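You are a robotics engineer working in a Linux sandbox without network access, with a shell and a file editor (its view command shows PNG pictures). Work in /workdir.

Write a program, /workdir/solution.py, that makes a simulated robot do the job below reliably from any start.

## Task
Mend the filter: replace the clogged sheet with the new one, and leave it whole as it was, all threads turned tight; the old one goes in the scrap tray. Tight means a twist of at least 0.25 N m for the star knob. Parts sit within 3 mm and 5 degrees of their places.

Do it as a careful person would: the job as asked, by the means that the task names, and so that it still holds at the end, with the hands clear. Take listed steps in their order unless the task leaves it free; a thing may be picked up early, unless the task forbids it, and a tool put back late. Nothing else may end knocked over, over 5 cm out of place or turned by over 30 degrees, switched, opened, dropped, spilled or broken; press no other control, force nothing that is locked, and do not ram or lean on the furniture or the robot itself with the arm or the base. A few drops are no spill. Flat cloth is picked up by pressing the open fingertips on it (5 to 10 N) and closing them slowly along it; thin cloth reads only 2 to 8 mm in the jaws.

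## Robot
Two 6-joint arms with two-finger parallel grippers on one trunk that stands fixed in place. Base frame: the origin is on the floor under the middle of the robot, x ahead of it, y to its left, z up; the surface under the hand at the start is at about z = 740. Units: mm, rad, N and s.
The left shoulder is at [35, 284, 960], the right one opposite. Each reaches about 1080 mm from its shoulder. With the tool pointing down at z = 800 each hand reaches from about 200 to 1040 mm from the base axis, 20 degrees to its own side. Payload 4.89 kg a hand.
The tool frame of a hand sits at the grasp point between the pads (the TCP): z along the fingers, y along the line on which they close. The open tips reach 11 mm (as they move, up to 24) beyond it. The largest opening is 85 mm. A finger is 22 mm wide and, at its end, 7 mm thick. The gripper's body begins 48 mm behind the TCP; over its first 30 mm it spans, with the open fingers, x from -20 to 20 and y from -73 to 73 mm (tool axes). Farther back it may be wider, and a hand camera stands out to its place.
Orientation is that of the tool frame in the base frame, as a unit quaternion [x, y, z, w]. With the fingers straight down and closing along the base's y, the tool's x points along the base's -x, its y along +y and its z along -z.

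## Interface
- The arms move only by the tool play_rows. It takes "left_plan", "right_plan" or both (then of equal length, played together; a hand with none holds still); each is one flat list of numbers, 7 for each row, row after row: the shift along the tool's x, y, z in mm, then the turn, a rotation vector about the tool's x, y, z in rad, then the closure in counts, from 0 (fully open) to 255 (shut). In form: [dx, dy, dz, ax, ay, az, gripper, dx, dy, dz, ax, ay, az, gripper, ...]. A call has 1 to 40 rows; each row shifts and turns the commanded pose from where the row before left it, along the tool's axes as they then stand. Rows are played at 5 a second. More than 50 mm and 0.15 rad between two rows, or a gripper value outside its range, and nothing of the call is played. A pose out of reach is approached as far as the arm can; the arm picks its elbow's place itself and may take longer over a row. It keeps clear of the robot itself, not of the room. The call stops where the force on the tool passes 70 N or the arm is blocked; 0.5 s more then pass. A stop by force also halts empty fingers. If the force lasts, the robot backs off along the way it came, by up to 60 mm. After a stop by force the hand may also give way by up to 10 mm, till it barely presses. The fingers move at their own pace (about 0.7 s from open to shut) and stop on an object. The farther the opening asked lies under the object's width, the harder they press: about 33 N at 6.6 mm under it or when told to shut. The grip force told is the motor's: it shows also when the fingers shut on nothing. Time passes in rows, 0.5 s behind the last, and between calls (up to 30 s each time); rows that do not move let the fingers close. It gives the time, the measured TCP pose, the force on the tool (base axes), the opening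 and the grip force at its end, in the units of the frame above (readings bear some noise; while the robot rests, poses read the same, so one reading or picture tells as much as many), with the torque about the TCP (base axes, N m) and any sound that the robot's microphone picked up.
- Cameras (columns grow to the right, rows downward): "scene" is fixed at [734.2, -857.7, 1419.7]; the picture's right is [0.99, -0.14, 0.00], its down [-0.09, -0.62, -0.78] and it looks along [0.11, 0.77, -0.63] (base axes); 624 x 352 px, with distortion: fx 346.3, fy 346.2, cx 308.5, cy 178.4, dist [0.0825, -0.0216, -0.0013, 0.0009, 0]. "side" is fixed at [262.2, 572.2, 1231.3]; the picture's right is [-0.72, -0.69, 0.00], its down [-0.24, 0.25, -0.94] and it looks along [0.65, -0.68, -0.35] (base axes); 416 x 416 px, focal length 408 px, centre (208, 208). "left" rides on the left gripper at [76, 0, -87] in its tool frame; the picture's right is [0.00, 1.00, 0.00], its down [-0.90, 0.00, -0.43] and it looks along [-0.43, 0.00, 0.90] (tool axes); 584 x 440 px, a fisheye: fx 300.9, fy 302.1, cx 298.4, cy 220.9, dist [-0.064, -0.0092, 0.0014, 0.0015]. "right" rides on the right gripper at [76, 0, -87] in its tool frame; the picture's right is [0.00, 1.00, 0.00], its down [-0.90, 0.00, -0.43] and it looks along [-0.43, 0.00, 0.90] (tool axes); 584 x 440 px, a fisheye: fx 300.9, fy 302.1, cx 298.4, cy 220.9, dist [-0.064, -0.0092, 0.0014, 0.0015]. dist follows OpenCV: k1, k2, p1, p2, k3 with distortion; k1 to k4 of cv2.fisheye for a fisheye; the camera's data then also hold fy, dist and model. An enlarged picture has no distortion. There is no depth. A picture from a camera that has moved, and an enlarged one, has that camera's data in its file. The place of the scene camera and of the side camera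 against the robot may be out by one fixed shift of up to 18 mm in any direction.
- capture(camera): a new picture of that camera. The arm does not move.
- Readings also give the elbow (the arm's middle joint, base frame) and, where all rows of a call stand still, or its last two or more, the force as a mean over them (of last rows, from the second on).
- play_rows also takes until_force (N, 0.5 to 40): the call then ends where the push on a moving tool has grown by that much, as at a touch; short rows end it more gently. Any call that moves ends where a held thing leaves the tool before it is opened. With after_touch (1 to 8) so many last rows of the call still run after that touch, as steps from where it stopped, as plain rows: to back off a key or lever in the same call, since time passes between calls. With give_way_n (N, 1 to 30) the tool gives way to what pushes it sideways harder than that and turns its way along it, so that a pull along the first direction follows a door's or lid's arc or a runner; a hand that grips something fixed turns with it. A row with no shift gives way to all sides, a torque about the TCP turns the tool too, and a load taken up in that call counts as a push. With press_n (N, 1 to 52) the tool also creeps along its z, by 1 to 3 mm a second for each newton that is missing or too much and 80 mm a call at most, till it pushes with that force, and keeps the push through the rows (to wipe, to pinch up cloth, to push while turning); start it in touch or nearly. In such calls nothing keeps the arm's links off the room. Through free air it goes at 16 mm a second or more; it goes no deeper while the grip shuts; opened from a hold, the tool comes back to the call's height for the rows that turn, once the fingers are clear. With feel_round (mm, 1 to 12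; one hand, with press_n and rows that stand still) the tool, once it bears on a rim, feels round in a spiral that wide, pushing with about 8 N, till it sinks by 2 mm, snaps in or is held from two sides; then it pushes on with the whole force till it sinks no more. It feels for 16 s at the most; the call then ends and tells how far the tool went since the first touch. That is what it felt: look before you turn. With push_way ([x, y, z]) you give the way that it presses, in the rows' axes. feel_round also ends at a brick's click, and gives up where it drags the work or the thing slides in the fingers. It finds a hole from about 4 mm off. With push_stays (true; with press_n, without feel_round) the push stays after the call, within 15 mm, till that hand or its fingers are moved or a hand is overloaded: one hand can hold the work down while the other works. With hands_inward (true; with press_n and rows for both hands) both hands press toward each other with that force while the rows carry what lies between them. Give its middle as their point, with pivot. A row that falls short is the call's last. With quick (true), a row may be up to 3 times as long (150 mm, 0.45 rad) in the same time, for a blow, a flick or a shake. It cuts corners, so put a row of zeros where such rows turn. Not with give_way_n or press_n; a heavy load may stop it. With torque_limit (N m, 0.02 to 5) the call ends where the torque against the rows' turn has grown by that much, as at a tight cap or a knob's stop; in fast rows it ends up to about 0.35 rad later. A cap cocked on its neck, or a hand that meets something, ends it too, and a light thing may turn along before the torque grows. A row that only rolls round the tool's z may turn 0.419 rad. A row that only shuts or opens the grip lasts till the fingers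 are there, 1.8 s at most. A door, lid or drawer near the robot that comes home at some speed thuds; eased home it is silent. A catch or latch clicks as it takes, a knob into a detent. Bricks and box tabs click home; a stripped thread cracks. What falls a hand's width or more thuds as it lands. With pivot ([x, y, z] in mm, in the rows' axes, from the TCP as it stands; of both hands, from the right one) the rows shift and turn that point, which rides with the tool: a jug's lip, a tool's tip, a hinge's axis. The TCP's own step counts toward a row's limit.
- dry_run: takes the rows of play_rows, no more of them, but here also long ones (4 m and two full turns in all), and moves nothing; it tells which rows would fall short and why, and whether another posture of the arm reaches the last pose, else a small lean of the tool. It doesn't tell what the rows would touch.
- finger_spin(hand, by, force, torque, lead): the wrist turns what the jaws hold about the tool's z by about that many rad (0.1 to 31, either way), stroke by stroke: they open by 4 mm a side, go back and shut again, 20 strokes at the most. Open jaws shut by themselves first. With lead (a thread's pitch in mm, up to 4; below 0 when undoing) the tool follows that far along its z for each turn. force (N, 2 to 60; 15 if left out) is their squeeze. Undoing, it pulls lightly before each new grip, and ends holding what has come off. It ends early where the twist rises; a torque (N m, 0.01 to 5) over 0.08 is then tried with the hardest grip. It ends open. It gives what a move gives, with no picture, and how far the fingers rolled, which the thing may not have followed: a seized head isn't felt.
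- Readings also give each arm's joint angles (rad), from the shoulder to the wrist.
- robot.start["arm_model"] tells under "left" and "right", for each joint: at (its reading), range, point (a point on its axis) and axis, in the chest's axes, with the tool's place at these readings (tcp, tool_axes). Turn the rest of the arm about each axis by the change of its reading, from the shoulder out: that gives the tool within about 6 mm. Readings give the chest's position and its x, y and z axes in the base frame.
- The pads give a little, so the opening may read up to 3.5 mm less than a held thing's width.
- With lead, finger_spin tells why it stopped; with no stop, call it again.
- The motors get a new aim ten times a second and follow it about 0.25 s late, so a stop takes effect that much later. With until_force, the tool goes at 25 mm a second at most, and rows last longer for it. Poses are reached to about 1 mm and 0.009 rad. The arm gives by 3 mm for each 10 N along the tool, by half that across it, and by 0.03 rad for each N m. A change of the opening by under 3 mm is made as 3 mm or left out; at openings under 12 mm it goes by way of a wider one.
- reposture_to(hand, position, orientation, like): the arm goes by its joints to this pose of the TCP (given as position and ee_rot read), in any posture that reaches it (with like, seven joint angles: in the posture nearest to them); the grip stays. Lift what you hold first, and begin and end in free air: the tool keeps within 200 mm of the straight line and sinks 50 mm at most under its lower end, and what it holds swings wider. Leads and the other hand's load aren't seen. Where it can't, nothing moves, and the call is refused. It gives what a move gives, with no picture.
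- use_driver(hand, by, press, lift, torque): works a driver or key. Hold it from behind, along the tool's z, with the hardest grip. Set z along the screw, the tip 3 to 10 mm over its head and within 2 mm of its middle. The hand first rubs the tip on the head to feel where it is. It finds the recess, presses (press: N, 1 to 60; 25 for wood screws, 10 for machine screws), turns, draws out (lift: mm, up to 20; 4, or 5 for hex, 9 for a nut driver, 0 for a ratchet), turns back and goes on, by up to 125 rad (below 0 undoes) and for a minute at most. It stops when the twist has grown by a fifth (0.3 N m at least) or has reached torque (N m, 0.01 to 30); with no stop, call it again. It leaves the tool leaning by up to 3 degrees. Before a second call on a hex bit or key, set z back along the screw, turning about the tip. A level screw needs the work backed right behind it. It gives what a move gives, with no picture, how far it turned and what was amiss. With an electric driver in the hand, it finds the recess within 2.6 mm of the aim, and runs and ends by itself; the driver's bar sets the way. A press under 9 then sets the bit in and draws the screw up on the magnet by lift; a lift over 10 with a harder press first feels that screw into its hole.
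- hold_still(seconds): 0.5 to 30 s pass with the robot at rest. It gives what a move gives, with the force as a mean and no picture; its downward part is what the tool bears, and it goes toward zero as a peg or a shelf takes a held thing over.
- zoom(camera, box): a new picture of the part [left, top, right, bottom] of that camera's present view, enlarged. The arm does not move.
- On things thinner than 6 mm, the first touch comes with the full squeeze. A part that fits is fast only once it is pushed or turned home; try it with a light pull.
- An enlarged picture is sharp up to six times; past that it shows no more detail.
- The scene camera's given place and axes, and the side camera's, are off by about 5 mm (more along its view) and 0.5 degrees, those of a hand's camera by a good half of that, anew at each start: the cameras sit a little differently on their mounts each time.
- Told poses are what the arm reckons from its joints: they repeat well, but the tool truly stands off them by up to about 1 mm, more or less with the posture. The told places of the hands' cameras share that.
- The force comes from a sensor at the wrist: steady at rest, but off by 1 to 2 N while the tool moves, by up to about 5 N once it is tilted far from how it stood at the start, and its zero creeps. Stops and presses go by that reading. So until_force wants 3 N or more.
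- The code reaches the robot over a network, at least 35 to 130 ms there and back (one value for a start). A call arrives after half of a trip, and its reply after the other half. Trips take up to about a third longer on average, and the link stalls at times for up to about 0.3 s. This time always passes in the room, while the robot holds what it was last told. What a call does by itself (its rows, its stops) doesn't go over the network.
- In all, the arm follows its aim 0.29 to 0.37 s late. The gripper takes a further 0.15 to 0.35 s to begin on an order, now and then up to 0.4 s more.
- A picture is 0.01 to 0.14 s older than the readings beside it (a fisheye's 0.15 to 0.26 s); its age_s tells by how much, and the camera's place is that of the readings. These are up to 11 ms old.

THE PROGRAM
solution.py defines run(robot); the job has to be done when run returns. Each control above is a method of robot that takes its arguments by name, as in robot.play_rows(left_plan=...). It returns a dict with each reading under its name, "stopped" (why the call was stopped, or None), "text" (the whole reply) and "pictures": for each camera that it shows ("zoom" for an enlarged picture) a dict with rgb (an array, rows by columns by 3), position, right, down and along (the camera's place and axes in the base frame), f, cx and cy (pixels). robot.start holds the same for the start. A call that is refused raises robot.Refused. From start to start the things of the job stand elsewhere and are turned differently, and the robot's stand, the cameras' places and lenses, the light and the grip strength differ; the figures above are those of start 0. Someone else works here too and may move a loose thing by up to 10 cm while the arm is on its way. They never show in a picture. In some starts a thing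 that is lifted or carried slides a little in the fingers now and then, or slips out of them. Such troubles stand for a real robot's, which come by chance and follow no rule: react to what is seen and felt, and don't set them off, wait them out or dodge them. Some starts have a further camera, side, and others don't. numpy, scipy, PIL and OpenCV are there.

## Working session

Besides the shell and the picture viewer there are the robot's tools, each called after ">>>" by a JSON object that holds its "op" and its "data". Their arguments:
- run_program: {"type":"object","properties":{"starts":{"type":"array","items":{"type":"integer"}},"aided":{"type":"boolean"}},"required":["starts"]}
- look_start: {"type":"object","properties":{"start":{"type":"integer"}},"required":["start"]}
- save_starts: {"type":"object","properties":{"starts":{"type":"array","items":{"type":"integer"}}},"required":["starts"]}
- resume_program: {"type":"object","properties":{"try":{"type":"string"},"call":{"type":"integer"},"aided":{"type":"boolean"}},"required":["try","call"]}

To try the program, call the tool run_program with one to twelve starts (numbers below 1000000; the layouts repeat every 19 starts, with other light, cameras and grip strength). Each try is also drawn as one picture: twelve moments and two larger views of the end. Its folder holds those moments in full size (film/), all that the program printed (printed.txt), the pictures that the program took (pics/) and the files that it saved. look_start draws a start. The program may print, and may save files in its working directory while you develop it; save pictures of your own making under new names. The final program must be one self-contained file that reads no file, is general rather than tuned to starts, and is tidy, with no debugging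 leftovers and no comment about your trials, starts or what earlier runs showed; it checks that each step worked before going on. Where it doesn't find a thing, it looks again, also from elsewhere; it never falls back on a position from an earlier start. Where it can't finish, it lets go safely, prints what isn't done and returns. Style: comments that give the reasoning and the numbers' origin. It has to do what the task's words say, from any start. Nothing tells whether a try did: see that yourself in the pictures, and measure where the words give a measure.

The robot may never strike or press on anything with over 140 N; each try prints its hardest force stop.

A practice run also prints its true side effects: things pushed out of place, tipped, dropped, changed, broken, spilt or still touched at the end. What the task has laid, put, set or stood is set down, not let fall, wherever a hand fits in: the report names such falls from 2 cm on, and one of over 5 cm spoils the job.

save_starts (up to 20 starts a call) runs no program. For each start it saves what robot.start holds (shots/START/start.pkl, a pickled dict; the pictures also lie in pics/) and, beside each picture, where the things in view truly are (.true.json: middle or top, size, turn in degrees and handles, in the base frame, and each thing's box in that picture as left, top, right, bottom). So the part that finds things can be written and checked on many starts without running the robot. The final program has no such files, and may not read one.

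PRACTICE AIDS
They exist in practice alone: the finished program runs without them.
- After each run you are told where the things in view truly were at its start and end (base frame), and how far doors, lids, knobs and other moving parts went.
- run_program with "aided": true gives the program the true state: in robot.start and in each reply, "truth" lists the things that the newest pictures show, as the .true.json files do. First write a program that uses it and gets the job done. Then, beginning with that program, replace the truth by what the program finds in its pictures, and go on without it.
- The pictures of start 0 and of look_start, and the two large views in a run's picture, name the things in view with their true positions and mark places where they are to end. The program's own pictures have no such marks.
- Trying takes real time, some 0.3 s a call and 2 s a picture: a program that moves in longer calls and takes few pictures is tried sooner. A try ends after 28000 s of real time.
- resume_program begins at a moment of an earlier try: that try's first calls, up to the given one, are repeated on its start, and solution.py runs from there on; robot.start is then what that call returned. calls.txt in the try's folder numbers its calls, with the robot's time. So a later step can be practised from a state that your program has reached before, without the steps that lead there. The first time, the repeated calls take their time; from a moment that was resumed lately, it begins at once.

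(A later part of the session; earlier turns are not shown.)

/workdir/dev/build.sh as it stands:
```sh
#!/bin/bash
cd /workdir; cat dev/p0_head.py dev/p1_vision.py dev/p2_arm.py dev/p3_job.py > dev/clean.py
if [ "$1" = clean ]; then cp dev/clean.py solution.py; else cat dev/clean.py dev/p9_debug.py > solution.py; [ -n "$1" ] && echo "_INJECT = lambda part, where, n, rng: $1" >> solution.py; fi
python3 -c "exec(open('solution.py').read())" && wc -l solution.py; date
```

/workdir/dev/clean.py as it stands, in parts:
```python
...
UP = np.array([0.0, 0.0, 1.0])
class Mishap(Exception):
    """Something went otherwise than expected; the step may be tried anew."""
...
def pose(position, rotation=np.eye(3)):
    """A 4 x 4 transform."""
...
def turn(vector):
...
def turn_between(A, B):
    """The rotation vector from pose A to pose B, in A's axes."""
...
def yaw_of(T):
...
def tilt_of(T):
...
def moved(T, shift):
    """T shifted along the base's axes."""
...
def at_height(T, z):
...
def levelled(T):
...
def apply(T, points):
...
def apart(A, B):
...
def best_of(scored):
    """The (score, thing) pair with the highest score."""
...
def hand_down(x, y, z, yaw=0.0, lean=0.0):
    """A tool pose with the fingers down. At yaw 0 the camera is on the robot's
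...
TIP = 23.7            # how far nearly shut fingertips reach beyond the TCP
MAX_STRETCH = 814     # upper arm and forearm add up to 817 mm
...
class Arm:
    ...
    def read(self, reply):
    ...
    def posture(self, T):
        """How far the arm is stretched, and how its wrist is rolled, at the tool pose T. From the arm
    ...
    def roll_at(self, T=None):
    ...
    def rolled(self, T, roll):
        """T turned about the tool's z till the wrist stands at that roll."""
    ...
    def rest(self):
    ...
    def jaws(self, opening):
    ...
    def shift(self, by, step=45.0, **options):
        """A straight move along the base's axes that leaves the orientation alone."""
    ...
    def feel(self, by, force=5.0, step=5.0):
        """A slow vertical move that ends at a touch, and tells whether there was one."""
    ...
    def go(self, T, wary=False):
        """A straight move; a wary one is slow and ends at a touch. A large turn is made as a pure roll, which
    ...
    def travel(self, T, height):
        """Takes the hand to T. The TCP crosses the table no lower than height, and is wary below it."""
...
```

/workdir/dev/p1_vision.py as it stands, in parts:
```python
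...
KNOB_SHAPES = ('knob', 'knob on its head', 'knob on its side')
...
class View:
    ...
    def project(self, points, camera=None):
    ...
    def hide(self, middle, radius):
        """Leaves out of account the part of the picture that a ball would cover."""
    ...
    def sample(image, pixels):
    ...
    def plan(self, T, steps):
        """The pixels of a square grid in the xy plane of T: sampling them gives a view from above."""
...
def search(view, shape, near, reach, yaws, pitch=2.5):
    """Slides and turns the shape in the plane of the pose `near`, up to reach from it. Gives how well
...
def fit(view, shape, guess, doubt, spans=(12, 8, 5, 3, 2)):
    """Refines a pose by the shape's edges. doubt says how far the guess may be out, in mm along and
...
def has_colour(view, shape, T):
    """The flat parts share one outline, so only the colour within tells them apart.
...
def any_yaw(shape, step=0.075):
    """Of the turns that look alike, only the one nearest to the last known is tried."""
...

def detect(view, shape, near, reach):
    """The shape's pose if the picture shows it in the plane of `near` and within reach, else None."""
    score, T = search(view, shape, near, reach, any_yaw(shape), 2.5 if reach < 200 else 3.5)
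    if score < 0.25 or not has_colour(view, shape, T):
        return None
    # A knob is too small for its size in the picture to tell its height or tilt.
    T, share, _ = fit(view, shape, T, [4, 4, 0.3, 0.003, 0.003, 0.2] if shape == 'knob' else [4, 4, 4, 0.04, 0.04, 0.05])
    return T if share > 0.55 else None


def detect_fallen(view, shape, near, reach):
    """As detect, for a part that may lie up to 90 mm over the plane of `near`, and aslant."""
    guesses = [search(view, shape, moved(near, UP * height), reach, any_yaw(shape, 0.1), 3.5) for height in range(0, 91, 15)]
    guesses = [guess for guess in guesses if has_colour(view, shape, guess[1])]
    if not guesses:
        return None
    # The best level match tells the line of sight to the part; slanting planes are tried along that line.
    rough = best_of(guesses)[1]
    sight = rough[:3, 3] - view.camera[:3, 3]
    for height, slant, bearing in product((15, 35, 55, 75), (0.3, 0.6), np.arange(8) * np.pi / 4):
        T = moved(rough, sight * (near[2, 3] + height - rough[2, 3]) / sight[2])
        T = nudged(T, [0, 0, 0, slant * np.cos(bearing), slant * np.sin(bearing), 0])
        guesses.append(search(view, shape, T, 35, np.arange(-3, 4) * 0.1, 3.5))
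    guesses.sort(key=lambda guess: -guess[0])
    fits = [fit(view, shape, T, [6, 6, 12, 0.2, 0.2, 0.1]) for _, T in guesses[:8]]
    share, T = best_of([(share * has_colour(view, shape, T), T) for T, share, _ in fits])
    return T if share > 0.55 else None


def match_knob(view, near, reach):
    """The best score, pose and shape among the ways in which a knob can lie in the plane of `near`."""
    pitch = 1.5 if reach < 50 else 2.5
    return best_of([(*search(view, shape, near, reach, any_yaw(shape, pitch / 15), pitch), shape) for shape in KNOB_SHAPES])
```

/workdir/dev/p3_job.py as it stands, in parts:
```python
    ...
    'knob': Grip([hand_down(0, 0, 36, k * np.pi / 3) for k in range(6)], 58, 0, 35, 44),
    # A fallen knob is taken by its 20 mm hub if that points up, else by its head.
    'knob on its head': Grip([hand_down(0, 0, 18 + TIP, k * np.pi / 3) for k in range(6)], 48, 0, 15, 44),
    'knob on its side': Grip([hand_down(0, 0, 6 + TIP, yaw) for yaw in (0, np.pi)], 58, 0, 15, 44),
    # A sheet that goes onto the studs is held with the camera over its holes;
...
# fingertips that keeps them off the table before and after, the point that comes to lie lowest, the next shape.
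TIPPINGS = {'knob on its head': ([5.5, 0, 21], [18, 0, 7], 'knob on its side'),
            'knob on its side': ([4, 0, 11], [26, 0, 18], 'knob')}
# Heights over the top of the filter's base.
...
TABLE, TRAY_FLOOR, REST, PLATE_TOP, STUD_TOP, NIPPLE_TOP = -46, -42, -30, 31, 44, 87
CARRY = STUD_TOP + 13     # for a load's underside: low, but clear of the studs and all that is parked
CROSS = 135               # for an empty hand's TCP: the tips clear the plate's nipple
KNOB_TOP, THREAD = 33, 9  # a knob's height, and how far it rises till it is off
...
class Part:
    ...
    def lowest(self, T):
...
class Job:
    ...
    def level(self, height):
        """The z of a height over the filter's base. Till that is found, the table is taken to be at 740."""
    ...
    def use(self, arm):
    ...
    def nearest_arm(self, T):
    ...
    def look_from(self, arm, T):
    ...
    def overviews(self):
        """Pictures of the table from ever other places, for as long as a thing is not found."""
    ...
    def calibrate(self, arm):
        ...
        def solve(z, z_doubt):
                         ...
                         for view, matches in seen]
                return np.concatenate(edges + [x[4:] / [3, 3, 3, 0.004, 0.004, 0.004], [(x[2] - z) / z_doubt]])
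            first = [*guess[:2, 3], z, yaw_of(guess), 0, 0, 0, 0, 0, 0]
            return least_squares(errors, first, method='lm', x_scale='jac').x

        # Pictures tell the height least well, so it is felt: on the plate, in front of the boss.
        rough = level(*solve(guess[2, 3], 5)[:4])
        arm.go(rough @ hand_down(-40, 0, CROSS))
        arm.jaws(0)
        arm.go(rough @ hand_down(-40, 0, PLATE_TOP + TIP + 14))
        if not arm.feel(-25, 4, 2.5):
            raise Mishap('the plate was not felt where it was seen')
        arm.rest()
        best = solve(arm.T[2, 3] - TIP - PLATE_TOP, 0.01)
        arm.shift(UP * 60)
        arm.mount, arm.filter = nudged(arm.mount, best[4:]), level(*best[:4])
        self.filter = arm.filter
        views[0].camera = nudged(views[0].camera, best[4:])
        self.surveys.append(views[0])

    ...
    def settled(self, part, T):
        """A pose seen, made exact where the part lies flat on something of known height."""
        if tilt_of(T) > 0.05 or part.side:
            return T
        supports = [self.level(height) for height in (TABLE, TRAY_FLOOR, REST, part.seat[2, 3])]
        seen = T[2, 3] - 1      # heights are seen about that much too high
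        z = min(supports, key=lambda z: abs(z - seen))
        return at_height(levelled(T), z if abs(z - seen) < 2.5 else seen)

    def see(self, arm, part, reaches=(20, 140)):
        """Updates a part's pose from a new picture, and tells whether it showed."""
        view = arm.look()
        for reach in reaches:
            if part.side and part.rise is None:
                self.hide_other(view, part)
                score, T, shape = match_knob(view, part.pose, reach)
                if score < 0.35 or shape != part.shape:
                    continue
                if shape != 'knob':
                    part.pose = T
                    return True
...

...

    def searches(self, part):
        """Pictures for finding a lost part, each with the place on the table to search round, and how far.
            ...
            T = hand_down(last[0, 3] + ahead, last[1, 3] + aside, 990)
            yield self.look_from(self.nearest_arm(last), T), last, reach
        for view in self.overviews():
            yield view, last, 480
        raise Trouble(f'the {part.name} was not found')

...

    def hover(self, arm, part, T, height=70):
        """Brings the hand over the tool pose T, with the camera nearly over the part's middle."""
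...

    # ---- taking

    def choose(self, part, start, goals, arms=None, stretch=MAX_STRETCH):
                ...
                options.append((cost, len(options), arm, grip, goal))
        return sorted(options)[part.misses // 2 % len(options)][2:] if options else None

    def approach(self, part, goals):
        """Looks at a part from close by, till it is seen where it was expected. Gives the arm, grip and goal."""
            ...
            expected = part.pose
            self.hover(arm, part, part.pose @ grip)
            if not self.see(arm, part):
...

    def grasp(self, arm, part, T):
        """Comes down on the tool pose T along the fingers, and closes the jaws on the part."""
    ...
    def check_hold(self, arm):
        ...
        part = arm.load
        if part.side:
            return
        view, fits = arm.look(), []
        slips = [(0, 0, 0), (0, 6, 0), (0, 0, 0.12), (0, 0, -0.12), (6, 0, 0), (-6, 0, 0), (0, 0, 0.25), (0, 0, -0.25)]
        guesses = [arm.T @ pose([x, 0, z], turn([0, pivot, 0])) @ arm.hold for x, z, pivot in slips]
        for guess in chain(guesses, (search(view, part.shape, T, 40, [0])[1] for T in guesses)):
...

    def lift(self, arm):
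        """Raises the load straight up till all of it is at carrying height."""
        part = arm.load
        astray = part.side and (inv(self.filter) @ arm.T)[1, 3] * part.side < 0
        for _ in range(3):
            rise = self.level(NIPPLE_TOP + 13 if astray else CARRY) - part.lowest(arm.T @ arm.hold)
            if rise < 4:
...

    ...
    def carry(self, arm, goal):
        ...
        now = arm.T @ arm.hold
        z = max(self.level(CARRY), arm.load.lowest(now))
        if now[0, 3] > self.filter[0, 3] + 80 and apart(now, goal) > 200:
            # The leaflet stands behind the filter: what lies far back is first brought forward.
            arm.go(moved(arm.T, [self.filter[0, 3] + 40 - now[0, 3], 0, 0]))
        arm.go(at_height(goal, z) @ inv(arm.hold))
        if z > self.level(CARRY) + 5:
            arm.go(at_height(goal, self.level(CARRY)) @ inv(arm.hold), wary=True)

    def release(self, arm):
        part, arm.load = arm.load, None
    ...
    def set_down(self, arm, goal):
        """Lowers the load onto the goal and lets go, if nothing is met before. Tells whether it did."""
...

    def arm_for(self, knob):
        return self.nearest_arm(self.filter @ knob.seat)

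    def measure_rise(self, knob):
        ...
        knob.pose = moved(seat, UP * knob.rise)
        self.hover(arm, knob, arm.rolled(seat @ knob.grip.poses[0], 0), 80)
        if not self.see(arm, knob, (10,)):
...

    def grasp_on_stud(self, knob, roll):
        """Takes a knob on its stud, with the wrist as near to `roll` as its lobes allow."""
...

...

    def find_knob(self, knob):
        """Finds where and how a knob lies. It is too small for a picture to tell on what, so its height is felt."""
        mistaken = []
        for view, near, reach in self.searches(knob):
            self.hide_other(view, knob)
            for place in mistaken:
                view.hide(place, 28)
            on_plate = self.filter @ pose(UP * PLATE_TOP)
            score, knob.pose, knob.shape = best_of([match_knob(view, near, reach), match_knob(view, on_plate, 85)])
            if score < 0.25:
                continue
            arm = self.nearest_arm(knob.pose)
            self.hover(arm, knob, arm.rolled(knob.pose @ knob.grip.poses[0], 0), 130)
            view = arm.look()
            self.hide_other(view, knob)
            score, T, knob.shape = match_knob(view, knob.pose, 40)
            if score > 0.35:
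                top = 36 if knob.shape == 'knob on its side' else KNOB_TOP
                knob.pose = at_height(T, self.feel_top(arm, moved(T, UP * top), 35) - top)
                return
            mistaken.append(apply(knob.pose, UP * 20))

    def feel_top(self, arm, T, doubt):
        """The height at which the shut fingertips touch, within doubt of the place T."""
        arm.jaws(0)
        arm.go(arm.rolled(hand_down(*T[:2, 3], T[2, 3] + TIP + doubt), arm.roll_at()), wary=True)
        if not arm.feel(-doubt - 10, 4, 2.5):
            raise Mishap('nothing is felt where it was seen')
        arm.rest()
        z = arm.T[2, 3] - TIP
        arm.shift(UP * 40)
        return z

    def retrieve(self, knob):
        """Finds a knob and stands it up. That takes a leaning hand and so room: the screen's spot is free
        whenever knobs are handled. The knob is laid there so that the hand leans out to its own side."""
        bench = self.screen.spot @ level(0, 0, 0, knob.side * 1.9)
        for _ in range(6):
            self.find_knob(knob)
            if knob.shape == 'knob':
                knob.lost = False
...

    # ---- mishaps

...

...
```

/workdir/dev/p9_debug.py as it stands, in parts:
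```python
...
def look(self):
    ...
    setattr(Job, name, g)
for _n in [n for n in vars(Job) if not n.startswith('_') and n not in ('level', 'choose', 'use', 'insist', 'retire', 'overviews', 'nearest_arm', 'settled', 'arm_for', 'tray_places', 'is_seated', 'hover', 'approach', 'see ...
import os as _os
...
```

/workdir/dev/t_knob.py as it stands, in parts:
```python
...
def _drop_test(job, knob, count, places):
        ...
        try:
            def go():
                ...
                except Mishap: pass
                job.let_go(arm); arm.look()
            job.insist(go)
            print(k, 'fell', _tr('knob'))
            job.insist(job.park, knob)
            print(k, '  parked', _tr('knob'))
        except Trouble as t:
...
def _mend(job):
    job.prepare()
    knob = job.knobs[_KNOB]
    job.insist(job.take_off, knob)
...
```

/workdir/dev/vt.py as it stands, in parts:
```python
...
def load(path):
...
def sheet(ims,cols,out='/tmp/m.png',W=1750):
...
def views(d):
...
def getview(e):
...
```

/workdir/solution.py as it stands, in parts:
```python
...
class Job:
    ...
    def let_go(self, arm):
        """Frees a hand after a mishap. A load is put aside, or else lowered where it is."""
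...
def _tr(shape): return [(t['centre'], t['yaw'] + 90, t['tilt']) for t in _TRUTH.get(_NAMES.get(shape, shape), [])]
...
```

View /tmp/m.png

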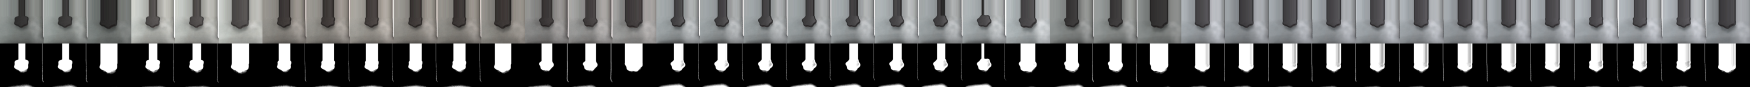

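```bash
cd /workdir/dev; python3 - <<'EOF'
def sub(f, a, b, n=1):
    s=open(f).read(); assert s.count(a)==n, (a, s.count(a)); open(f,'w').write(s.replace(a,b))
def between(f, a, b, new):
    s=open(f).read(); i=s.index(a); j=s.index(b,i) if b else len(s); open(f,'w').write(s[:i]+new+s[j:])
f='p1_vision.py'
between(f,'def match_knob',None,'''def match_knob(view, near, reach):
    """The best score, pose and shape among the ways in which a knob can lie in the plane of `near`.
    Any black blob looks somewhat like an upright knob, so that shape has to win by a margin."""
    pitch, matches = 1.5 if reach < 50 else 2.5, []
    for shape in KNOB_SHAPES:
        score, T = search(view, shape, near, reach, any_yaw(shape, pitch / 15), pitch)
        matches.append((score - 0.2 * (shape == 'knob'), T, shape))
    return best_of(matches)
''')
f='p3_job.py'
sub(f,"hand_down(0, 0, 18 + TIP, k * np.pi / 3) for k in range(6)], 48, 0, 15, 44)","hand_down(0, 0, 20 + TIP, k * np.pi / 3) for k in range(6)], 48, 0, 17, 44)")
sub(f,"hand_down(0, 0, 6 + TIP, yaw) for yaw in (0, np.pi)], 58, 0, 15, 44)","hand_down(0, 0, 7 + TIP, yaw) for yaw in (0, np.pi)], 58, 0, 17, 44)")
sub(f,"by its 20 mm hub","by its 22 mm hub")
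sub(f,"([5.5, 0, 21], [18, 0, 7], 'knob on its side')","([6, 0, 24], [20, 0, 8.5], 'knob on its side')")
sub(f,"([4, 0, 11], [26, 0, 18], 'knob')","([4, 0, 12], [24.5, 0, 20], 'knob')")
between(f,"    def see(self","    def searches(",'''    def look_for(self, part, view):
        """The picture, less the other knob if a knob is sought."""
        if part.side:
            view.hide(apply(self.knobs[part.side < 0].pose, UP * 20), 28)
        return view

    def see(self, arm, part, reaches=(20, 140)):
        """Updates a part's pose from a new picture, and tells whether it showed, lying as it was thought to."""
        view = self.look_for(part, arm.look())
        for reach in reaches:
            T = detect(view, part.shape, part.pose, reach)
            if T is not None:
                part.pose = self.settled(part, T)
                return True
        return False

''')
f='p1_vision.py'
s=open(f).read(); i=s.index('def match_knob'); mk=s[i:]; s=s[:i].rstrip()+'\n'
s=s.replace('def detect(view',mk+'\n\ndef detect(view'); open(f,'w').write(s)
between(f,"def detect(view","def detect_fallen",'''def detect(view, shape, near, reach):
    """The shape's pose if the picture shows it in the plane of `near` and within reach, else None."""
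    if shape in KNOB_SHAPES:
        score, T, seen = match_knob(view, near, reach)
        if score < 0.3 or seen != shape:
            return None
        # A knob is too small for its size in the picture to tell its height or tilt.
        return fit(view, shape, T, [4, 4, 0.3, 0.003, 0.003, 0.2])[0] if shape == 'knob' else T
    score, T = search(view, shape, near, reach, any_yaw(shape), 2.5 if reach < 200 else 3.5)
    if score < 0.25 or not has_colour(view, shape, T):
        return None
    T, share, _ = fit(view, shape, T, [4, 4, 4, 0.04, 0.04, 0.05])
    return T if share > 0.55 else None


''')
f='p3_job.py'
sub(f,"""            yield self.look_from(self.nearest_arm(last), T), last, reach
        for view in self.overviews():
            yield view, last, 480
""","""            yield self.look_for(part, self.look_from(self.nearest_arm(last), T)), last, reach
        for view in self.overviews():
            yield self.look_for(part, view), last, 480
""")
sub(f,"""        if tilt_of(T) > 0.05 or part.side:
            return T
""","""        if part.side:
            return at_height(levelled(T), part.pose[2, 3])
        if tilt_of(T) > 0.05:
            return T
""")
between(f,"    def find_knob(","    # ---- mishaps",'''    def find_knob(self, knob):
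        """Finds where and how a knob lies. A picture does not tell on what, so its height is felt."""
        mistaken = []
        for view, near, reach in self.searches(knob):
            for place in mistaken:
                view.hide(place, 28)
            on_plate = self.filter @ pose(UP * PLATE_TOP)
            score, T, shape = best_of([match_knob(view, near, reach), match_knob(view, on_plate, 85)])
            arm = self.nearest_arm(T)
            above = arm.rolled(hand_down(*T[:3, 3]), 0)
            if score < 0.25 or arm.posture(above)[0] > MAX_STRETCH:
                continue
            self.hover(arm, T, above, 165)
            score, seen, shape = match_knob(self.look_for(knob, arm.look()), T, 40)
            if score > 0.38:
                height = 40 if shape == 'knob on its side' else KNOB_TOP
                knob.pose, knob.shape = seen, shape
                knob.pose = at_height(seen, self.feel_top(arm, moved(seen, UP * height), 35) - height)
                return
            mistaken.append(apply(T, UP * 20))

    def retrieve(self, knob):
        """Finds a knob and stands it up. That takes a leaning hand, and so room: it is done on the screen's spot,
        which is free whenever knobs are handled, with the knob so laid that the hand leans out to its own side."""
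        bench = self.screen.spot @ level(0, 0, 0, knob.side * 1.7)
        self.find_knob(knob)
        for _ in range(5):
            if knob.shape == 'knob':
                on_stud = apart(knob.pose, self.filter @ knob.seat @ pose(UP * THREAD)) < 5
                knob.lost, knob.rise = False, THREAD if on_stud else None
                return
            arm, grip, _ = self.approach(knob, [bench])
            ready = apart(knob.pose, bench) < 30 and norm(turn_between(knob.pose, bench)) < 0.35
            tips, foot, next_shape = TIPPINGS[knob.shape]
            if ready:
                # The hand leans by 30 degrees toward its camera, which stands out, and then by 60 away from it.
                grip = hand_down(*tips, lean=np.pi / 6) @ pose([0, 0, -TIP])
            self.grasp(arm, knob, knob.pose @ grip)
            self.lift(arm)
            if ready:
                knob.shape, arm.hold = next_shape, arm.hold @ pose(foot, turn([0, -np.pi / 2, 0]))
            if not self.set_down(arm, bench):
                break
        raise Mishap(f'the {knob.name} could not be stood up')

''')
between(f,"    def hover(","    # ---- taking",'''    def hover(self, arm, place, T, height=70):
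        """Brings the hand over the tool pose T, with the camera nearly over the place."""
        eye = place[:3, 3] + 40 * T[:3, 0] - (T @ arm.mount)[:3, 3]
        self.use(arm).travel(moved(T, [eye[0], eye[1], height]), self.level(CROSS))

    def feel_top(self, arm, place, doubt):
        """The z at which the shut fingertips touch a thing whose top lies up to doubt over the place."""
        arm.jaws(0)
        arm.go(arm.rolled(hand_down(*place[:2, 3], place[2, 3] + TIP + doubt), arm.roll_at()), wary=True)
        if not arm.feel(-doubt - 10, 4, 2.5):
            raise Mishap('nothing is felt where a thing was seen')
        arm.rest()
        z = arm.T[2, 3] - TIP
        arm.shift(UP * 40)
        return z

''')
sub(f,"self.hover(arm, part, part.pose @ grip)","self.hover(arm, part.pose, part.pose @ grip)")
sub(f,"self.hover(arm, knob, arm.rolled(seat @","self.hover(arm, knob.pose, arm.rolled(seat @")
between(f,"        arm.jaws(0)\n        arm.go(arm.rolled(seat @ hand_down(0, 0, KNOB_TOP","    def grasp_on_stud",'''        knob.rise = self.feel_top(arm, moved(seat, UP * KNOB_TOP), 22) - KNOB_TOP - seat[2, 3]
        knob.pose = level(*seat[:2, 3], seat[2, 3] + knob.rise, yaw_of(knob.pose))

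''')
between(f,"        arm.jaws(0)\n        arm.go(rough @ hand_down(-40, 0, PLATE_TOP","        arm.mount, arm.filter =",'''        best = solve(self.feel_top(arm, rough @ pose([-40, 0, PLATE_TOP]), 14) - PLATE_TOP, 0.01)
        arm.shift(UP * 20)
''')
sub(f,"""        astray = part.side and (inv(self.filter) @ arm.T)[1, 3] * part.side < 0
""","")
sub(f,"self.level(NIPPLE_TOP + 13 if astray else CARRY) - part.lowest","self.level(CARRY) - part.lowest")
sub(f,"""        z = max(self.level(CARRY), arm.load.lowest(now))
""","""        z = max(self.level(CARRY), arm.load.lowest(now))
        if arm.load.side:
            # A knob that has gone astray may have to pass over the nipple or the other knob.
            way = np.linspace(now[:2, 3], goal[:2, 3], 50)
            if any(norm(way - T[:2, 3], axis=1).min() < 58 for T in (self.filter, self.other(arm.load).pose)):
                z = self.level(NIPPLE_TOP + 13)
                arm.go(at_height(now, z) @ inv(arm.hold))
                now = arm.T @ arm.hold
""")
sub(f,"self.knobs[part.side < 0].pose","self.other(part).pose")
sub(f,"""    def arm_for(self, knob):""","""    def other(self, knob):
        return self.knobs[knob.side < 0]

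    def arm_for(self, knob):""")
sub(f,"sorted(options)[part.misses // 2 % len(options)]","sorted(options)[part.misses // (1 if part.side else 2) % len(options)]")
EOF
sed -i "s/'hide_other', 'searches')/'look_for', 'other', 'searches')/" p9_debug.py
grep -n "def arm_for" -A2 p3_job.py; grep -n "def measure_rise" -A14 p3_job.py
```

```text
482:    def arm_for(self, knob):
483-        return self.nearest_arm(self.filter @ knob.seat)
484-
485:    def measure_rise(self, knob):
486-        """Sees how a knob on its stud is turned, and feels how far it stands over its seat."""
487-        arm = self.arm_for(knob)
488-        seat = arm.filter @ knob.seat
489-        knob.pose = moved(seat, UP * knob.rise)
490-        self.hover(arm, knob.pose, arm.rolled(seat @ knob.grip.poses[0], 0), 80)
491-        if not self.see(arm, knob, (10,)):
492-            knob.rise, knob.lost = None, True
493-            raise Mishap(f'the {knob.name} is not on its stud')
494-        knob.rise = self.feel_top(arm, moved(seat, UP * KNOB_TOP), 22) - KNOB_TOP - seat[2, 3]
495-        knob.pose = level(*seat[:2, 3], seat[2, 3] + knob.rise, yaw_of(knob.pose))
496-
497-    def grasp_on_stud(self, knob, roll):
498-        """Takes a knob on its stud, with the wrist as near to `roll` as its lobes allow."""
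499-        arm = self.arm_for(knob)
```

```bash
cd /workdir/dev; python3 - <<'EOF'
s=open('t_knob.py').read()
s=s.replace("knob = job.knobs[_KNOB]","knob = job.knobs[int(_RNG.integers(2))]")
s=s.replace("job.let_go(arm); arm.look()","job.let_go(arm)")
s=s.replace("print(k, 'fell', _tr('knob'))","pass").replace("print(k, '  parked', _tr('knob'))","job.look_from(job.arm_for(knob), hand_down(*knob.pose[:2,3], 950)); print(k, 'fell', _FELL[-1], 'parked', _tr('knob')[knob.side<0] if len(_tr('knob'))>1 else _tr('knob'))")
s=s.replace("                job.let_go(arm)","                _FELL.append(_tr('knob')[knob.side<0] if len(_tr('knob'))>1 else _tr('knob')); job.let_go(arm)")
s+='''
_FELL=[]
def _PLACES(k, s):
    u=_RNG.uniform
    return [(u(-60,-50), s*u(25,60), 93, 0), (u(-5,5)-4, s*(68+u(-3,3)), 90, 0) if _RNG.random()<.5 else (u(-30,0), s*u(84,90), 93, 0), (u(-30,30), s*u(210,280), 93, 0), (-150, s*u(60,100), 25, -1.25)][k]
_N=4
'''
open('t_knob.py','w').write(s)
EOF
./build.sh; cat t_knob.py >> ../solution.py
```

```text
1333 solution.py
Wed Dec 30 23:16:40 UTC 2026
```

>>> {"op": "run_program", "data": {"starts": [0,2,5,7,9,12], "aided": true}}

```text
start 0: the program ran to its end; ended at 407 s after 221 calls; force stops 0; side effects: filter knob on the floor; picture: runs/020_start0/film.png
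truly, at the start (base frame, mm): new sheet middle [886.0, 199.0, 758.0], turned -106.0 degrees; hop screen middle [860.0, -50.0, 806.0], turned -90.0 degrees; filter frame middle [860.0, -50.0, 797.0], turned -90.0 degrees; pressure plate middle [860.0, -50.0, 840.0], turned -90.0 degrees; star knob middle [860.0, 18.0, 833.0], turned -90.0 degrees; star knob middle [860.0, -118.0, 833.0], turned -90.0 degrees; clogged sheet middle [860.0, -50.0, 788.0], turned -90.0 degrees; scrap tray top [880.0, -370.0, 744.0], turned -90.0 degrees; scrap tray middle [880.0, -370.0, 755.0], turned -90.0 degrees
truly, at the end (base frame, mm): new sheet middle [886.0, 199.0, 758.0], turned -106.0 degrees; hop screen middle [860.0, -50.0, 806.0], turned -90.0 degrees; filter frame middle [860.0, -50.0, 797.0], turned -90.0 degrees; pressure plate middle [860.0, -50.0, 840.0], turned -90.0 degrees; star knob middle [860.0, 18.0, 833.0], turned -90.0 degrees; star knob middle [328.0, -10.0, 16.0], turned 80.0 degrees; clogged sheet middle [860.0, -50.0, 788.0], turned -90.0 degrees; scrap tray top [880.0, -370.0, 744.0], turned -90.0 degrees; sheet rest middle [789.0, 227.0, 748.0], turned -106.0 degrees
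0 TROUBLE the right knob was not found [([860.0, 18.0, 833.0], 0.0, 0), ([328.0, -10.0, 16.0], 170.0, 180)]
Done.

start 2: the program ran to its end; ended at 784 s after 402 calls; force stops 0; side effects: none; picture: runs/020_start2/film.png
truly, at the start (base frame, mm): new sheet middle [908.0, 428.0, 758.0], turned -82.0 degrees; hop screen middle [860.0, 100.0, 806.0], turned -90.0 degrees; filter frame middle [860.0, 100.0, 797.0], turned -90.0 degrees; pressure plate middle [860.0, 100.0, 840.0], turned -90.0 degrees; star knob middle [860.0, 168.0, 833.0], turned -90.0 degrees; star knob middle [860.0, 32.0, 833.0], turned -90.0 degrees; clogged sheet middle [860.0, 100.0, 788.0], turned -90.0 degrees; scrap tray top [880.0, -220.0, 744.0], turned -90.0 degrees
truly, at the end (base frame, mm): 
0 fell ([809.0, 72.0, 833.0], -68.0, 0) parked ([661.0, -242.0, 756.0], -55.0, 0)
Mishap: the fingers met something over the right knob
Mishap: the fingers met something over the right knob
1 fell ([847.0, -67.0, 760.0], -24.0, 90) parked ([659.0, -241.0, 756.0], 68.0, 0)
2 TROUBLE the right knob is out of reach [([860.0, 168.0, 833.0], 0.0, 0), ([965.0, -274.0, 760.0], -53.0, 180)]
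Done.

start 5: the program ran to its end; ended at 468 s after 250 calls; force stops 0; side effects: none; picture: runs/020_start5/film.png
truly, at the start (base frame, mm): new sheet middle [898.0, 378.0, 758.0], turned -82.0 degrees; hop screen middle [810.0, 100.0, 806.0], turned -90.0 degrees; filter frame middle [810.0, 100.0, 797.0], turned -90.0 degrees; pressure plate middle [810.0, 100.0, 840.0], turned -90.0 degrees; star knob middle [810.0, 168.0, 833.0], turned -90.0 degrees; star knob middle [810.0, 32.0, 833.0], turned -90.0 degrees; clogged sheet middle [810.0, 100.0, 788.0], turned -90.0 degrees; scrap tray top [830.0, -220.0, 744.0], turned -90.0 degrees; sheet rest middle [799.0, 365.0, 748.0], turned -82.0 degrees
truly, at the end (base frame, mm): new sheet middle [898.0, 378.0, 758.0], turned -82.0 degrees; hop screen middle [810.0, 100.0, 806.0], turned -90.0 degrees; filter frame middle [810.0, 100.0, 797.0], turned -90.0 degrees; pressure plate middle [810.0, 100.0, 840.0], turned -90.0 degrees; star knob middle [810.0, 168.0, 833.0], turned -90.0 degrees; star knob middle [726.0, 111.0, 760.0], turned 79.0 degrees; clogged sheet middle [810.0, 100.0, 788.0], turned -90.0 degrees; scrap tray top [830.0, -220.0, 744.0], turned -90.0 degrees; sheet rest middle [799.0, 365.0, 748.0], turned -82.0 degrees
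Mishap: the right knob is not where it was left
0 TROUBLE the right knob was not found [([810.0, 168.0, 833.0], 0.0, 0), ([726.0, 111.0, 760.0], 169.0, 90)]
Done.

start 7: the program ran to its end; ended at 438 s after 228 calls; force stops 0; side effects: filter knob on the floor; picture: runs/020_start7/film.png
truly, at the start (base frame, mm): new sheet middle [933.0, 219.0, 758.0], turned -107.0 degrees; hop screen middle [860.0, 0.0, 806.0], turned -90.0 degrees; filter frame middle [860.0, 0.0, 797.0], turned -90.0 degrees; pressure plate middle [860.0, 0.0, 840.0], turned -90.0 degrees; star knob middle [860.0, 68.0, 833.0], turned -90.0 degrees; star knob middle [860.0, -68.0, 833.0], turned -90.0 degrees; clogged sheet middle [860.0, 0.0, 788.0], turned -90.0 degrees; scrap tray top [880.0, -320.0, 744.0], turned -90.0 degrees; sheet rest middle [837.0, 249.0, 748.0], turned -107.0 degrees
truly, at the end (base frame, mm): new sheet middle [933.0, 219.0, 758.0], turned -107.0 degrees; hop screen middle [860.0, 0.0, 806.0], turned -90.0 degrees; filter frame middle [860.0, 0.0, 797.0], turned -90.0 degrees; pressure plate middle [860.0, 0.0, 840.0], turned -90.0 degrees; star knob middle [860.0, 68.0, 833.0], turned -90.0 degrees; star knob middle [439.0, -288.0, 20.0], turned -98.0 degrees; clogged sheet middle [860.0, 0.0, 788.0], turned -90.0 degrees; scrap tray top [880.0, -320.0, 744.0], turned -90.0 degrees; sheet rest middle [837.0, 249.0, 748.0], turned -107.0 degrees
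0 TROUBLE the right knob was not found [([860.0, 68.0, 833.0], 0.0, 0), ([439.0, -288.0, 20.0], -8.0, 90)]
Done.

start 9: the program ran to its end; ended at 1406 s after 750 calls; force stops 0; side effects: none; picture: runs/020_start9/film.png
truly, at the start (base frame, mm): new sheet middle [850.0, 251.0, 758.0], turned -97.0 degrees; hop screen middle [810.0, 50.0, 806.0], turned -90.0 degrees; filter frame middle [810.0, 50.0, 797.0], turned -90.0 degrees; pressure plate middle [810.0, 50.0, 840.0], turned -90.0 degrees; star knob middle [810.0, 118.0, 833.0], turned -90.0 degrees; star knob middle [810.0, -18.0, 833.0], turned -90.0 degrees; clogged sheet middle [810.0, 50.0, 788.0], turned -90.0 degrees; scrap tray top [830.0, -270.0, 744.0], turned -90.0 degrees; sheet rest middle [750.0, 262.0, 748.0], turned -97.0 degrees; scrap tray middle [830.0, -270.0, 755.0], turned -90.0 degrees
truly, at the end (base frame, mm): new sheet middle [854.0, 247.0, 758.0], turned -101.0 degrees; hop screen middle [810.0, 50.0, 806.0], turned -90.0 degrees; filter frame middle [810.0, 50.0, 797.0], turned -90.0 degrees; pressure plate middle [810.0, 50.0, 840.0], turned -90.0 degrees; star knob middle [789.0, 395.0, 756.0], turned 39.0 degrees; star knob middle [810.0, -18.0, 833.0], turned -90.0 degrees; clogged sheet middle [810.0, 50.0, 788.0], turned -90.0 degrees; scrap tray top [830.0, -270.0, 744.0], turned -90.0 degrees; sheet rest middle [750.0, 262.0, 748.0], turned -97.0 degrees; leaflet middle [1106.0, 148.0, 873.0], turned -93.0 degrees
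0 fell ([677.0, 47.0, 761.0], 264.0, 166) parked ([790.0, 393.0, 756.0], 68.0, 0)
1 fell ([759.0, 182.0, 756.0], 132.0, 180) parked ([790.0, 394.0, 756.0], 248.0, 0)
2 fell ([805.0, 314.0, 859.0], 188.0, 0) parked ([791.0, 395.0, 756.0], 248.0, 0)
Mishap: the left knob is not where it was left
Mishap: the jaws missed the left knob
Mishap: the jaws missed the left knob
Mishap: the left knob is not where it was left
Mishap: the left knob is not where it was left
3 fell ([610.0, 163.0, 757.0], 140.0, 60) parked ([789.0, 395.0, 756.0], 129.0, 0)
Done.

start 12: the program ran to its end; ended at 407 s after 232 calls; force stops 0; side effects: none; picture: runs/020_start12/film.png
truly, at the start (base frame, mm): new sheet middle [863.0, 242.0, 758.0], turned -88.0 degrees; hop screen middle [810.0, 0.0, 806.0], turned -90.0 degrees; filter frame middle [810.0, 0.0, 797.0], turned -90.0 degrees; pressure plate middle [810.0, 0.0, 840.0], turned -90.0 degrees; star knob middle [810.0, 68.0, 833.0], turned -90.0 degrees; star knob middle [810.0, -68.0, 833.0], turned -90.0 degrees; clogged sheet middle [810.0, 0.0, 788.0], turned -90.0 degrees; scrap tray top [830.0, -320.0, 744.0], turned -90.0 degrees; scrap tray middle [830.0, -320.0, 755.0], turned -90.0 degrees; sheet rest middle [763.0, 239.0, 748.0], turned -88.0 degrees
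truly, at the end (base frame, mm): new sheet middle [863.0, 242.0, 758.0], turned -88.0 degrees; hop screen middle [810.0, 0.0, 806.0], turned -90.0 degrees; filter frame middle [810.0, 0.0, 797.0], turned -90.0 degrees; pressure plate middle [810.0, 0.0, 840.0], turned -90.0 degrees; star knob middle [810.0, 68.0, 833.0], turned -90.0 degrees; star knob middle [777.0, -169.0, 757.0], turned -126.0 degrees; clogged sheet middle [810.0, 0.0, 788.0], turned -90.0 degrees; scrap tray top [830.0, -320.0, 744.0], turned -90.0 degrees; sheet rest middle [763.0, 239.0, 748.0], turned -88.0 degrees
0 TROUBLE the right knob was not found [([810.0, 68.0, 833.0], 0.0, 0), ([777.0, -169.0, 757.0], -36.0, 60)]
Done.
```

```bash
cd /workdir/runs; for s in 5 12; do echo; echo start $s; grep -v "search knob" 020_start$s/log.txt | awk '/injected drop 0/{p=1} p' | grep "match_knob\|capture\|!!\|feel_top" | sed 's/ t0.000//; s/truth.*//' | cut -c1-75 | head -24 | tr '\n' ';' | tr -s ' '; done
cd /workdir/dev; cat > /tmp/k.py <<'EOF'
exec(open('/workdir/dev/vt.py').read())
ims=[]
for run,c in (('020_start5',[726,111,760]),('020_start12',[777,-169,757])):
  V=views(run); k=0; c=np.array(c,float)
  for n,e in V.items():
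    t=e[4].get('star knob')
    if not t or norm(np.array(t[-1]['centre'])-c)>5: continue
    v=getview(e); p=v.project(c); k+=1
    if k>6: break
    ims.append(cv2.resize(np.vstack([cv2.getRectSubPix(x,(140,140),tuple(map(float,p))) for x in (v.lens['rgb'][:,:,::-1].copy(),np.uint8(255*np.dstack([v.colours['black']*v.clear,1-v.clear,v.colours['brown']])))]),None,fx=2,fy=2)); print(n,end=' ')
sheet(ims,6)
EOF
python3 /tmp/k.py
```

```text
start 5
 #162 capture left; match_knob knob on its side (718.3 112.3 739.7 y-3.7) 0.36 ; match_knob knob on its side (739.3 132.9 816.7 y1.7) 0.28 ; #165 capture left; match_knob knob on its side (716.8 112.4 739.7 y-11.8) 0.39 ;== feel_top left ; #177 capture right; match_knob knob on its side (710.3 110.7 767.3 y-14.2) 0.29 ; match_knob knob on its side (710.8 108.5 767.3 y-10.4) 0.29 ;!! retrieve Mishap('the right knob is not where it was left'); #185 capture left; match_knob knob on its side (716.8 112.4 739.7 y-10.4) 0.34 ; match_knob knob on its side (737.1 65.4 816.7 y1.7) 0.31 ; #188 capture left; match_knob knob on its side (716.8 112.4 739.7 y-12.8) 0.38 ; #192 capture left; match_knob knob on its side (749.6 171.9 739.7 y-10.4) 0.26 ; match_knob knob on its side (829.4 108.3 816.7 y1.7) 0.21 ; #196 capture left; match_knob knob on its side (757.8 158.2 739.7 y-1.3) 0.21 ; #200 capture left; match_knob knob (848.6 107.8 739.7 y-41.8) 0.26 ; match_knob knob on its head (779.5 98.1 816.7 y8.4) 0.21 ; #204 capture left;
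start 12
 #160 capture right; match_knob knob on its side (779.4 -172.0 740.4 y138.1) 0.43 ; match_knob knob on its side (740.3 32.5 817.4 y1.5) 0.31 ; #164 capture right; match_knob knob on its side (777.2 -172.2 740.4 y135.7) 0.35 ; #168 capture right; match_knob knob on its side (723.1 -2.1 740.4 y4.4) 0.31 ; match_knob knob on its head (782.8 2.6 817.4 y17.8) 0.22 ; #172 capture right; match_knob knob on its side (723.8 8.4 740.4 y2.0) 0.25 ; #176 capture right; match_knob knob on its side (801.4 161.1 740.4 y14.0) 0.29 ; match_knob knob on its side (730.3 27.5 817.4 y1.5) 0.25 ; #182 capture left; match_knob knob on its side (801.0 168.7 740.4 y5.9) 0.17 ; #187 capture right; match_knob knob on its side (765.3 64.5 740.4 y-174.1) 0.30 ; match_knob knob on its side (732.8 15.0 817.4 y1.5) 0.27 ; #192 capture left; match_knob knob on its side (754.1 27.2 740.4 y1.1) 0.23 ; #197 capture left; match_knob knob on its side (786.0 265.0 740.4 y-78.6) 0.29 ; match_knob knob on its side (735.3 -17.5 817.4 y1.5) 0.30 ; #201 capture right;162 165 177 185 188 192 160 164 168 172 176 182 
```

View /tmp/m.png

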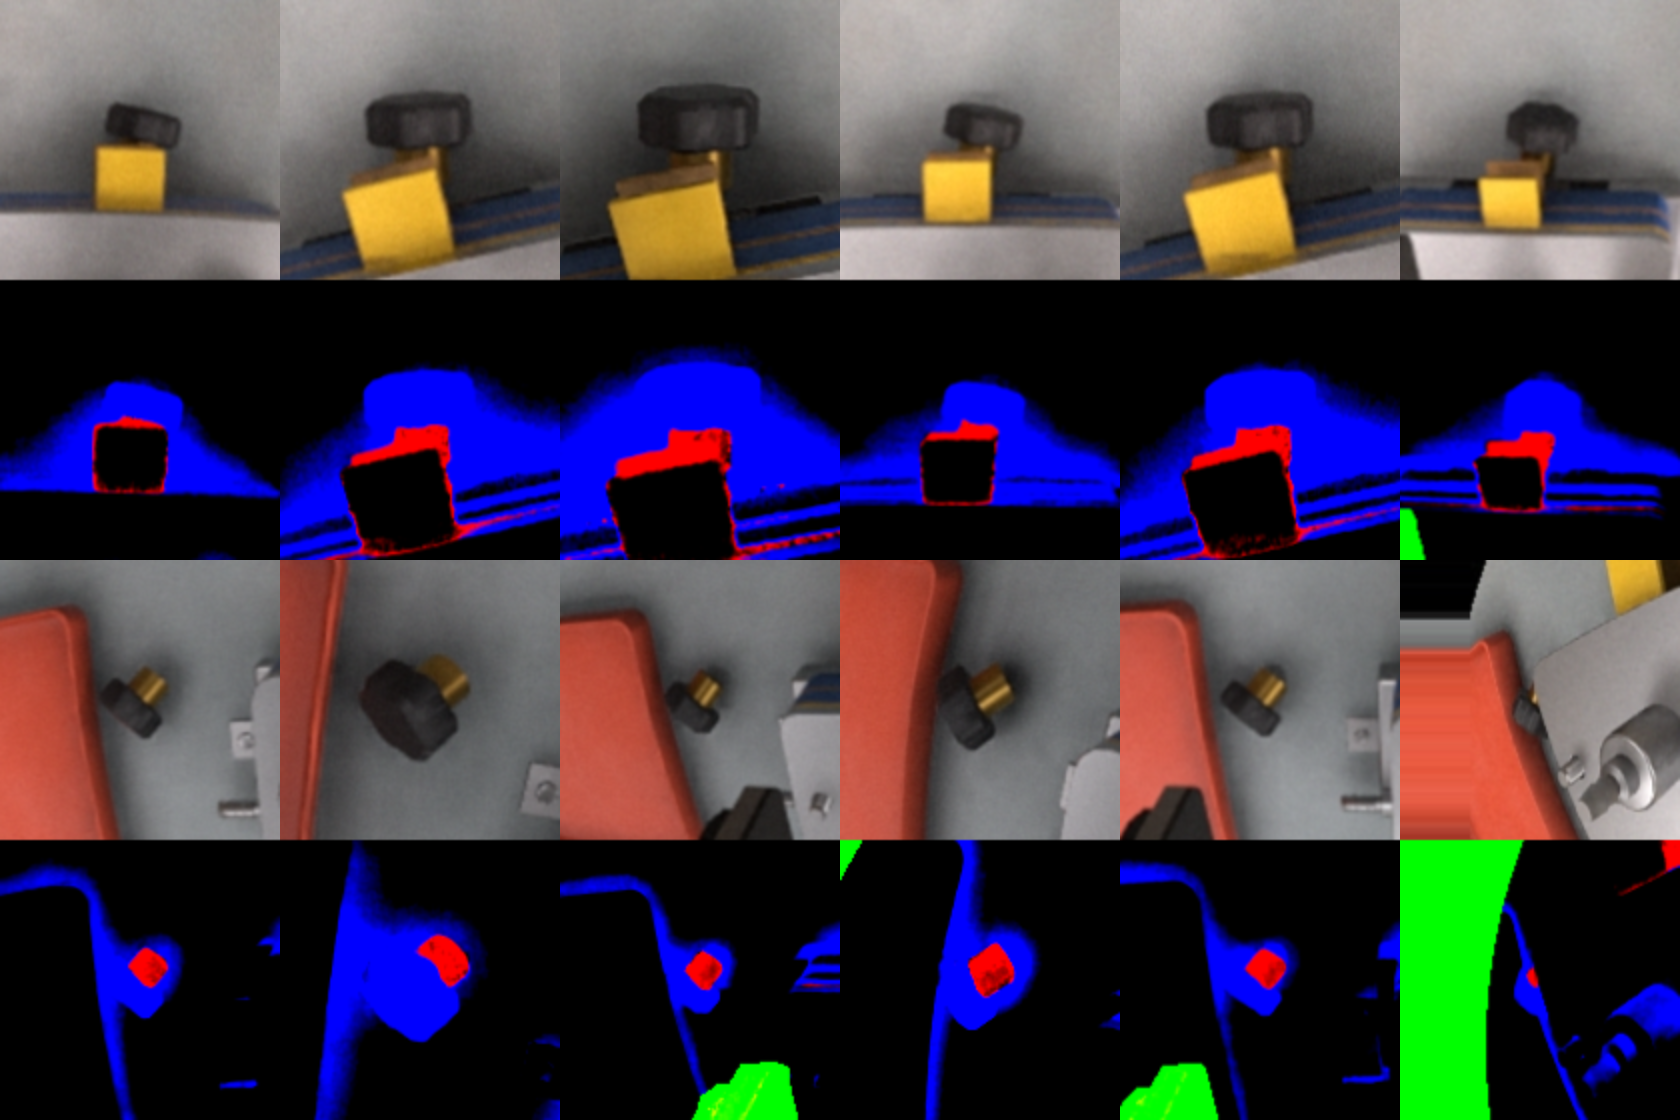

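```bash
cd /workdir/dev; cat > /tmp/k.py <<'EOF'
exec(open('/workdir/dev/vt.py').read())
for run in sorted(glob.glob('/workdir/runs/01[67]*'))+glob.glob('/workdir/runs/020*'):
  V=views(run.split('/')[-1]); K=[];S=[]
  for n,e in list(V.items())[:16]+list(V.items())[-8:]:
    v=None
    for t in e[4].get('star knob',[]):
      c=np.array(t['centre'],float); d=norm(c[:2]-e[2][:2,3])
      if d>70 or t['tilt']>5 or e[3][2,3]-c[2]<60: continue
      v=v or getview(e)
      r,g,b=cv2.split(cv2.GaussianBlur(v.light,(0,0),1.2)); pu=((r+b)/2-g)/(g+0.05); br=v.light.max(2)
      px=v.plan(level(c[0],c[1],c[2]+16.5),np.arange(-12,12.1,1.)); K.append(np.c_[v.sample(pu,px).ravel(),v.sample(br,px).ravel()])
      m=v.bare&(br<0.65)&(v.clear>0)&(pu<0.012); 
      f=np.array(e[4]['clogged sheet'][0]['centre'],float)
      if f[2]>780:
        px=v.plan(level(f[0]-75,f[1]+45*np.sign(c[1]-f[1]),740),np.arange(-10,10.1,1.)); S.append(np.c_[v.sample(pu,px).ravel(),v.sample(br,px).ravel()])
  K=np.vstack(K);S=np.vstack(S)
  print(run[-11:],'knob pu',np.percentile(K[:,0],[5,50])*100,'br',np.percentile(K[:,1],[50,95]),'shadow pu',np.percentile(S[:,0],[50,95])*100,'br',np.percentile(S[:,1],[5,50]))
EOF
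python3 /tmp/k.py
```

```text
/016_start1 knob pu [1.94 2.95] br [0.45 0.55] shadow pu [0.69 2.65] br [0.67 0.91]
016_start10 knob pu [2.38 3.09] br [0.42 0.57] shadow pu [0.8  2.58] br [0.78 1.23]
016_start11 knob pu [1.38 2.79] br [0.39 0.48] shadow pu [1.08 4.4 ] br [0.65 0.87]
016_start12 knob pu [1.8  3.01] br [0.39 0.49] shadow pu [1.13 2.74] br [0.63 0.84]
016_start14 knob pu [2.   2.88] br [0.39 0.5 ] shadow pu [0.99 2.68] br [0.68 0.89]
016_start15 knob pu [1.82 2.91] br [0.42 0.57] shadow pu [0.95 2.72] br [0.68 0.93]
/016_start2 knob pu [1.89 2.95] br [0.42 0.5 ] shadow pu [1.34 2.59] br [0.68 0.85]
/016_start4 knob pu [1.82 2.94] br [0.42 0.55] shadow pu [1.05 2.77] br [0.67 0.94]
/016_start5 knob pu [1.84 3.07] br [0.4 0.5] shadow pu [1.14 2.57] br [0.7  0.94]
/016_start6 knob pu [2.07 2.84] br [0.42 0.55] shadow pu [1.35 2.54] br [0.71 0.96]
/016_start8 knob pu [1.89 2.83] br [0.42 0.53] shadow pu [2.16 2.6 ] br [0.75 0.93]
/016_start9 knob pu [2.28 3.04] br [0.41 0.55] shadow pu [1.03 2.54] br [0.81 1.08]
/017_start1 knob pu [1.92 2.91] br [0.42 0.55] shadow pu [0.83 2.52] br [0.68 0.95]
017_start13 knob pu [1.78 2.61] br [0.35 0.52] shadow pu [0.72 3.11] br [0.63 0.89]
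017_start16 knob pu [2.22 3.02] br [0.46 0.55] shadow pu [1.46 2.69] br [0.68 1.02]
017_start17 knob pu [1.67 2.83] br [0.41 0.53] shadow pu [1.76 2.55] br [0.75 1.12]
017_start18 knob pu [1.92 2.99] br [0.42 0.53] shadow pu [0.93 2.83] br [0.63 0.88]
/017_start3 knob pu [1.69 3.03] br [0.39 0.5 ] shadow pu [1.13 2.79] br [0.68 0.88]
/020_start9 knob pu [2.35 3.01] br [0.47 0.57] shadow pu [0.86 2.66] br [0.   1.03]
/020_start5 knob pu [1.79 3.11] br [0.39 0.52] shadow pu [0.76 2.52] br [0.67 0.86]
020_start12 knob pu [1.82 3.03] br [0.37 0.51] shadow pu [1.06 3.06] br [0.17 0.8 ]
/020_start7 knob pu [2.13 2.99] br [0.41 0.52] shadow pu [1.24 2.68] br [0.   0.87]
/020_start2 knob pu [1.81 3.01] br [0.39 0.49] shadow pu [0.28 2.42] br [0.52 0.76]
/020_start0 knob pu [2.21 2.95] br [0.41 0.59] shadow pu [1.23 2.56] br [0.77 1.09]
```

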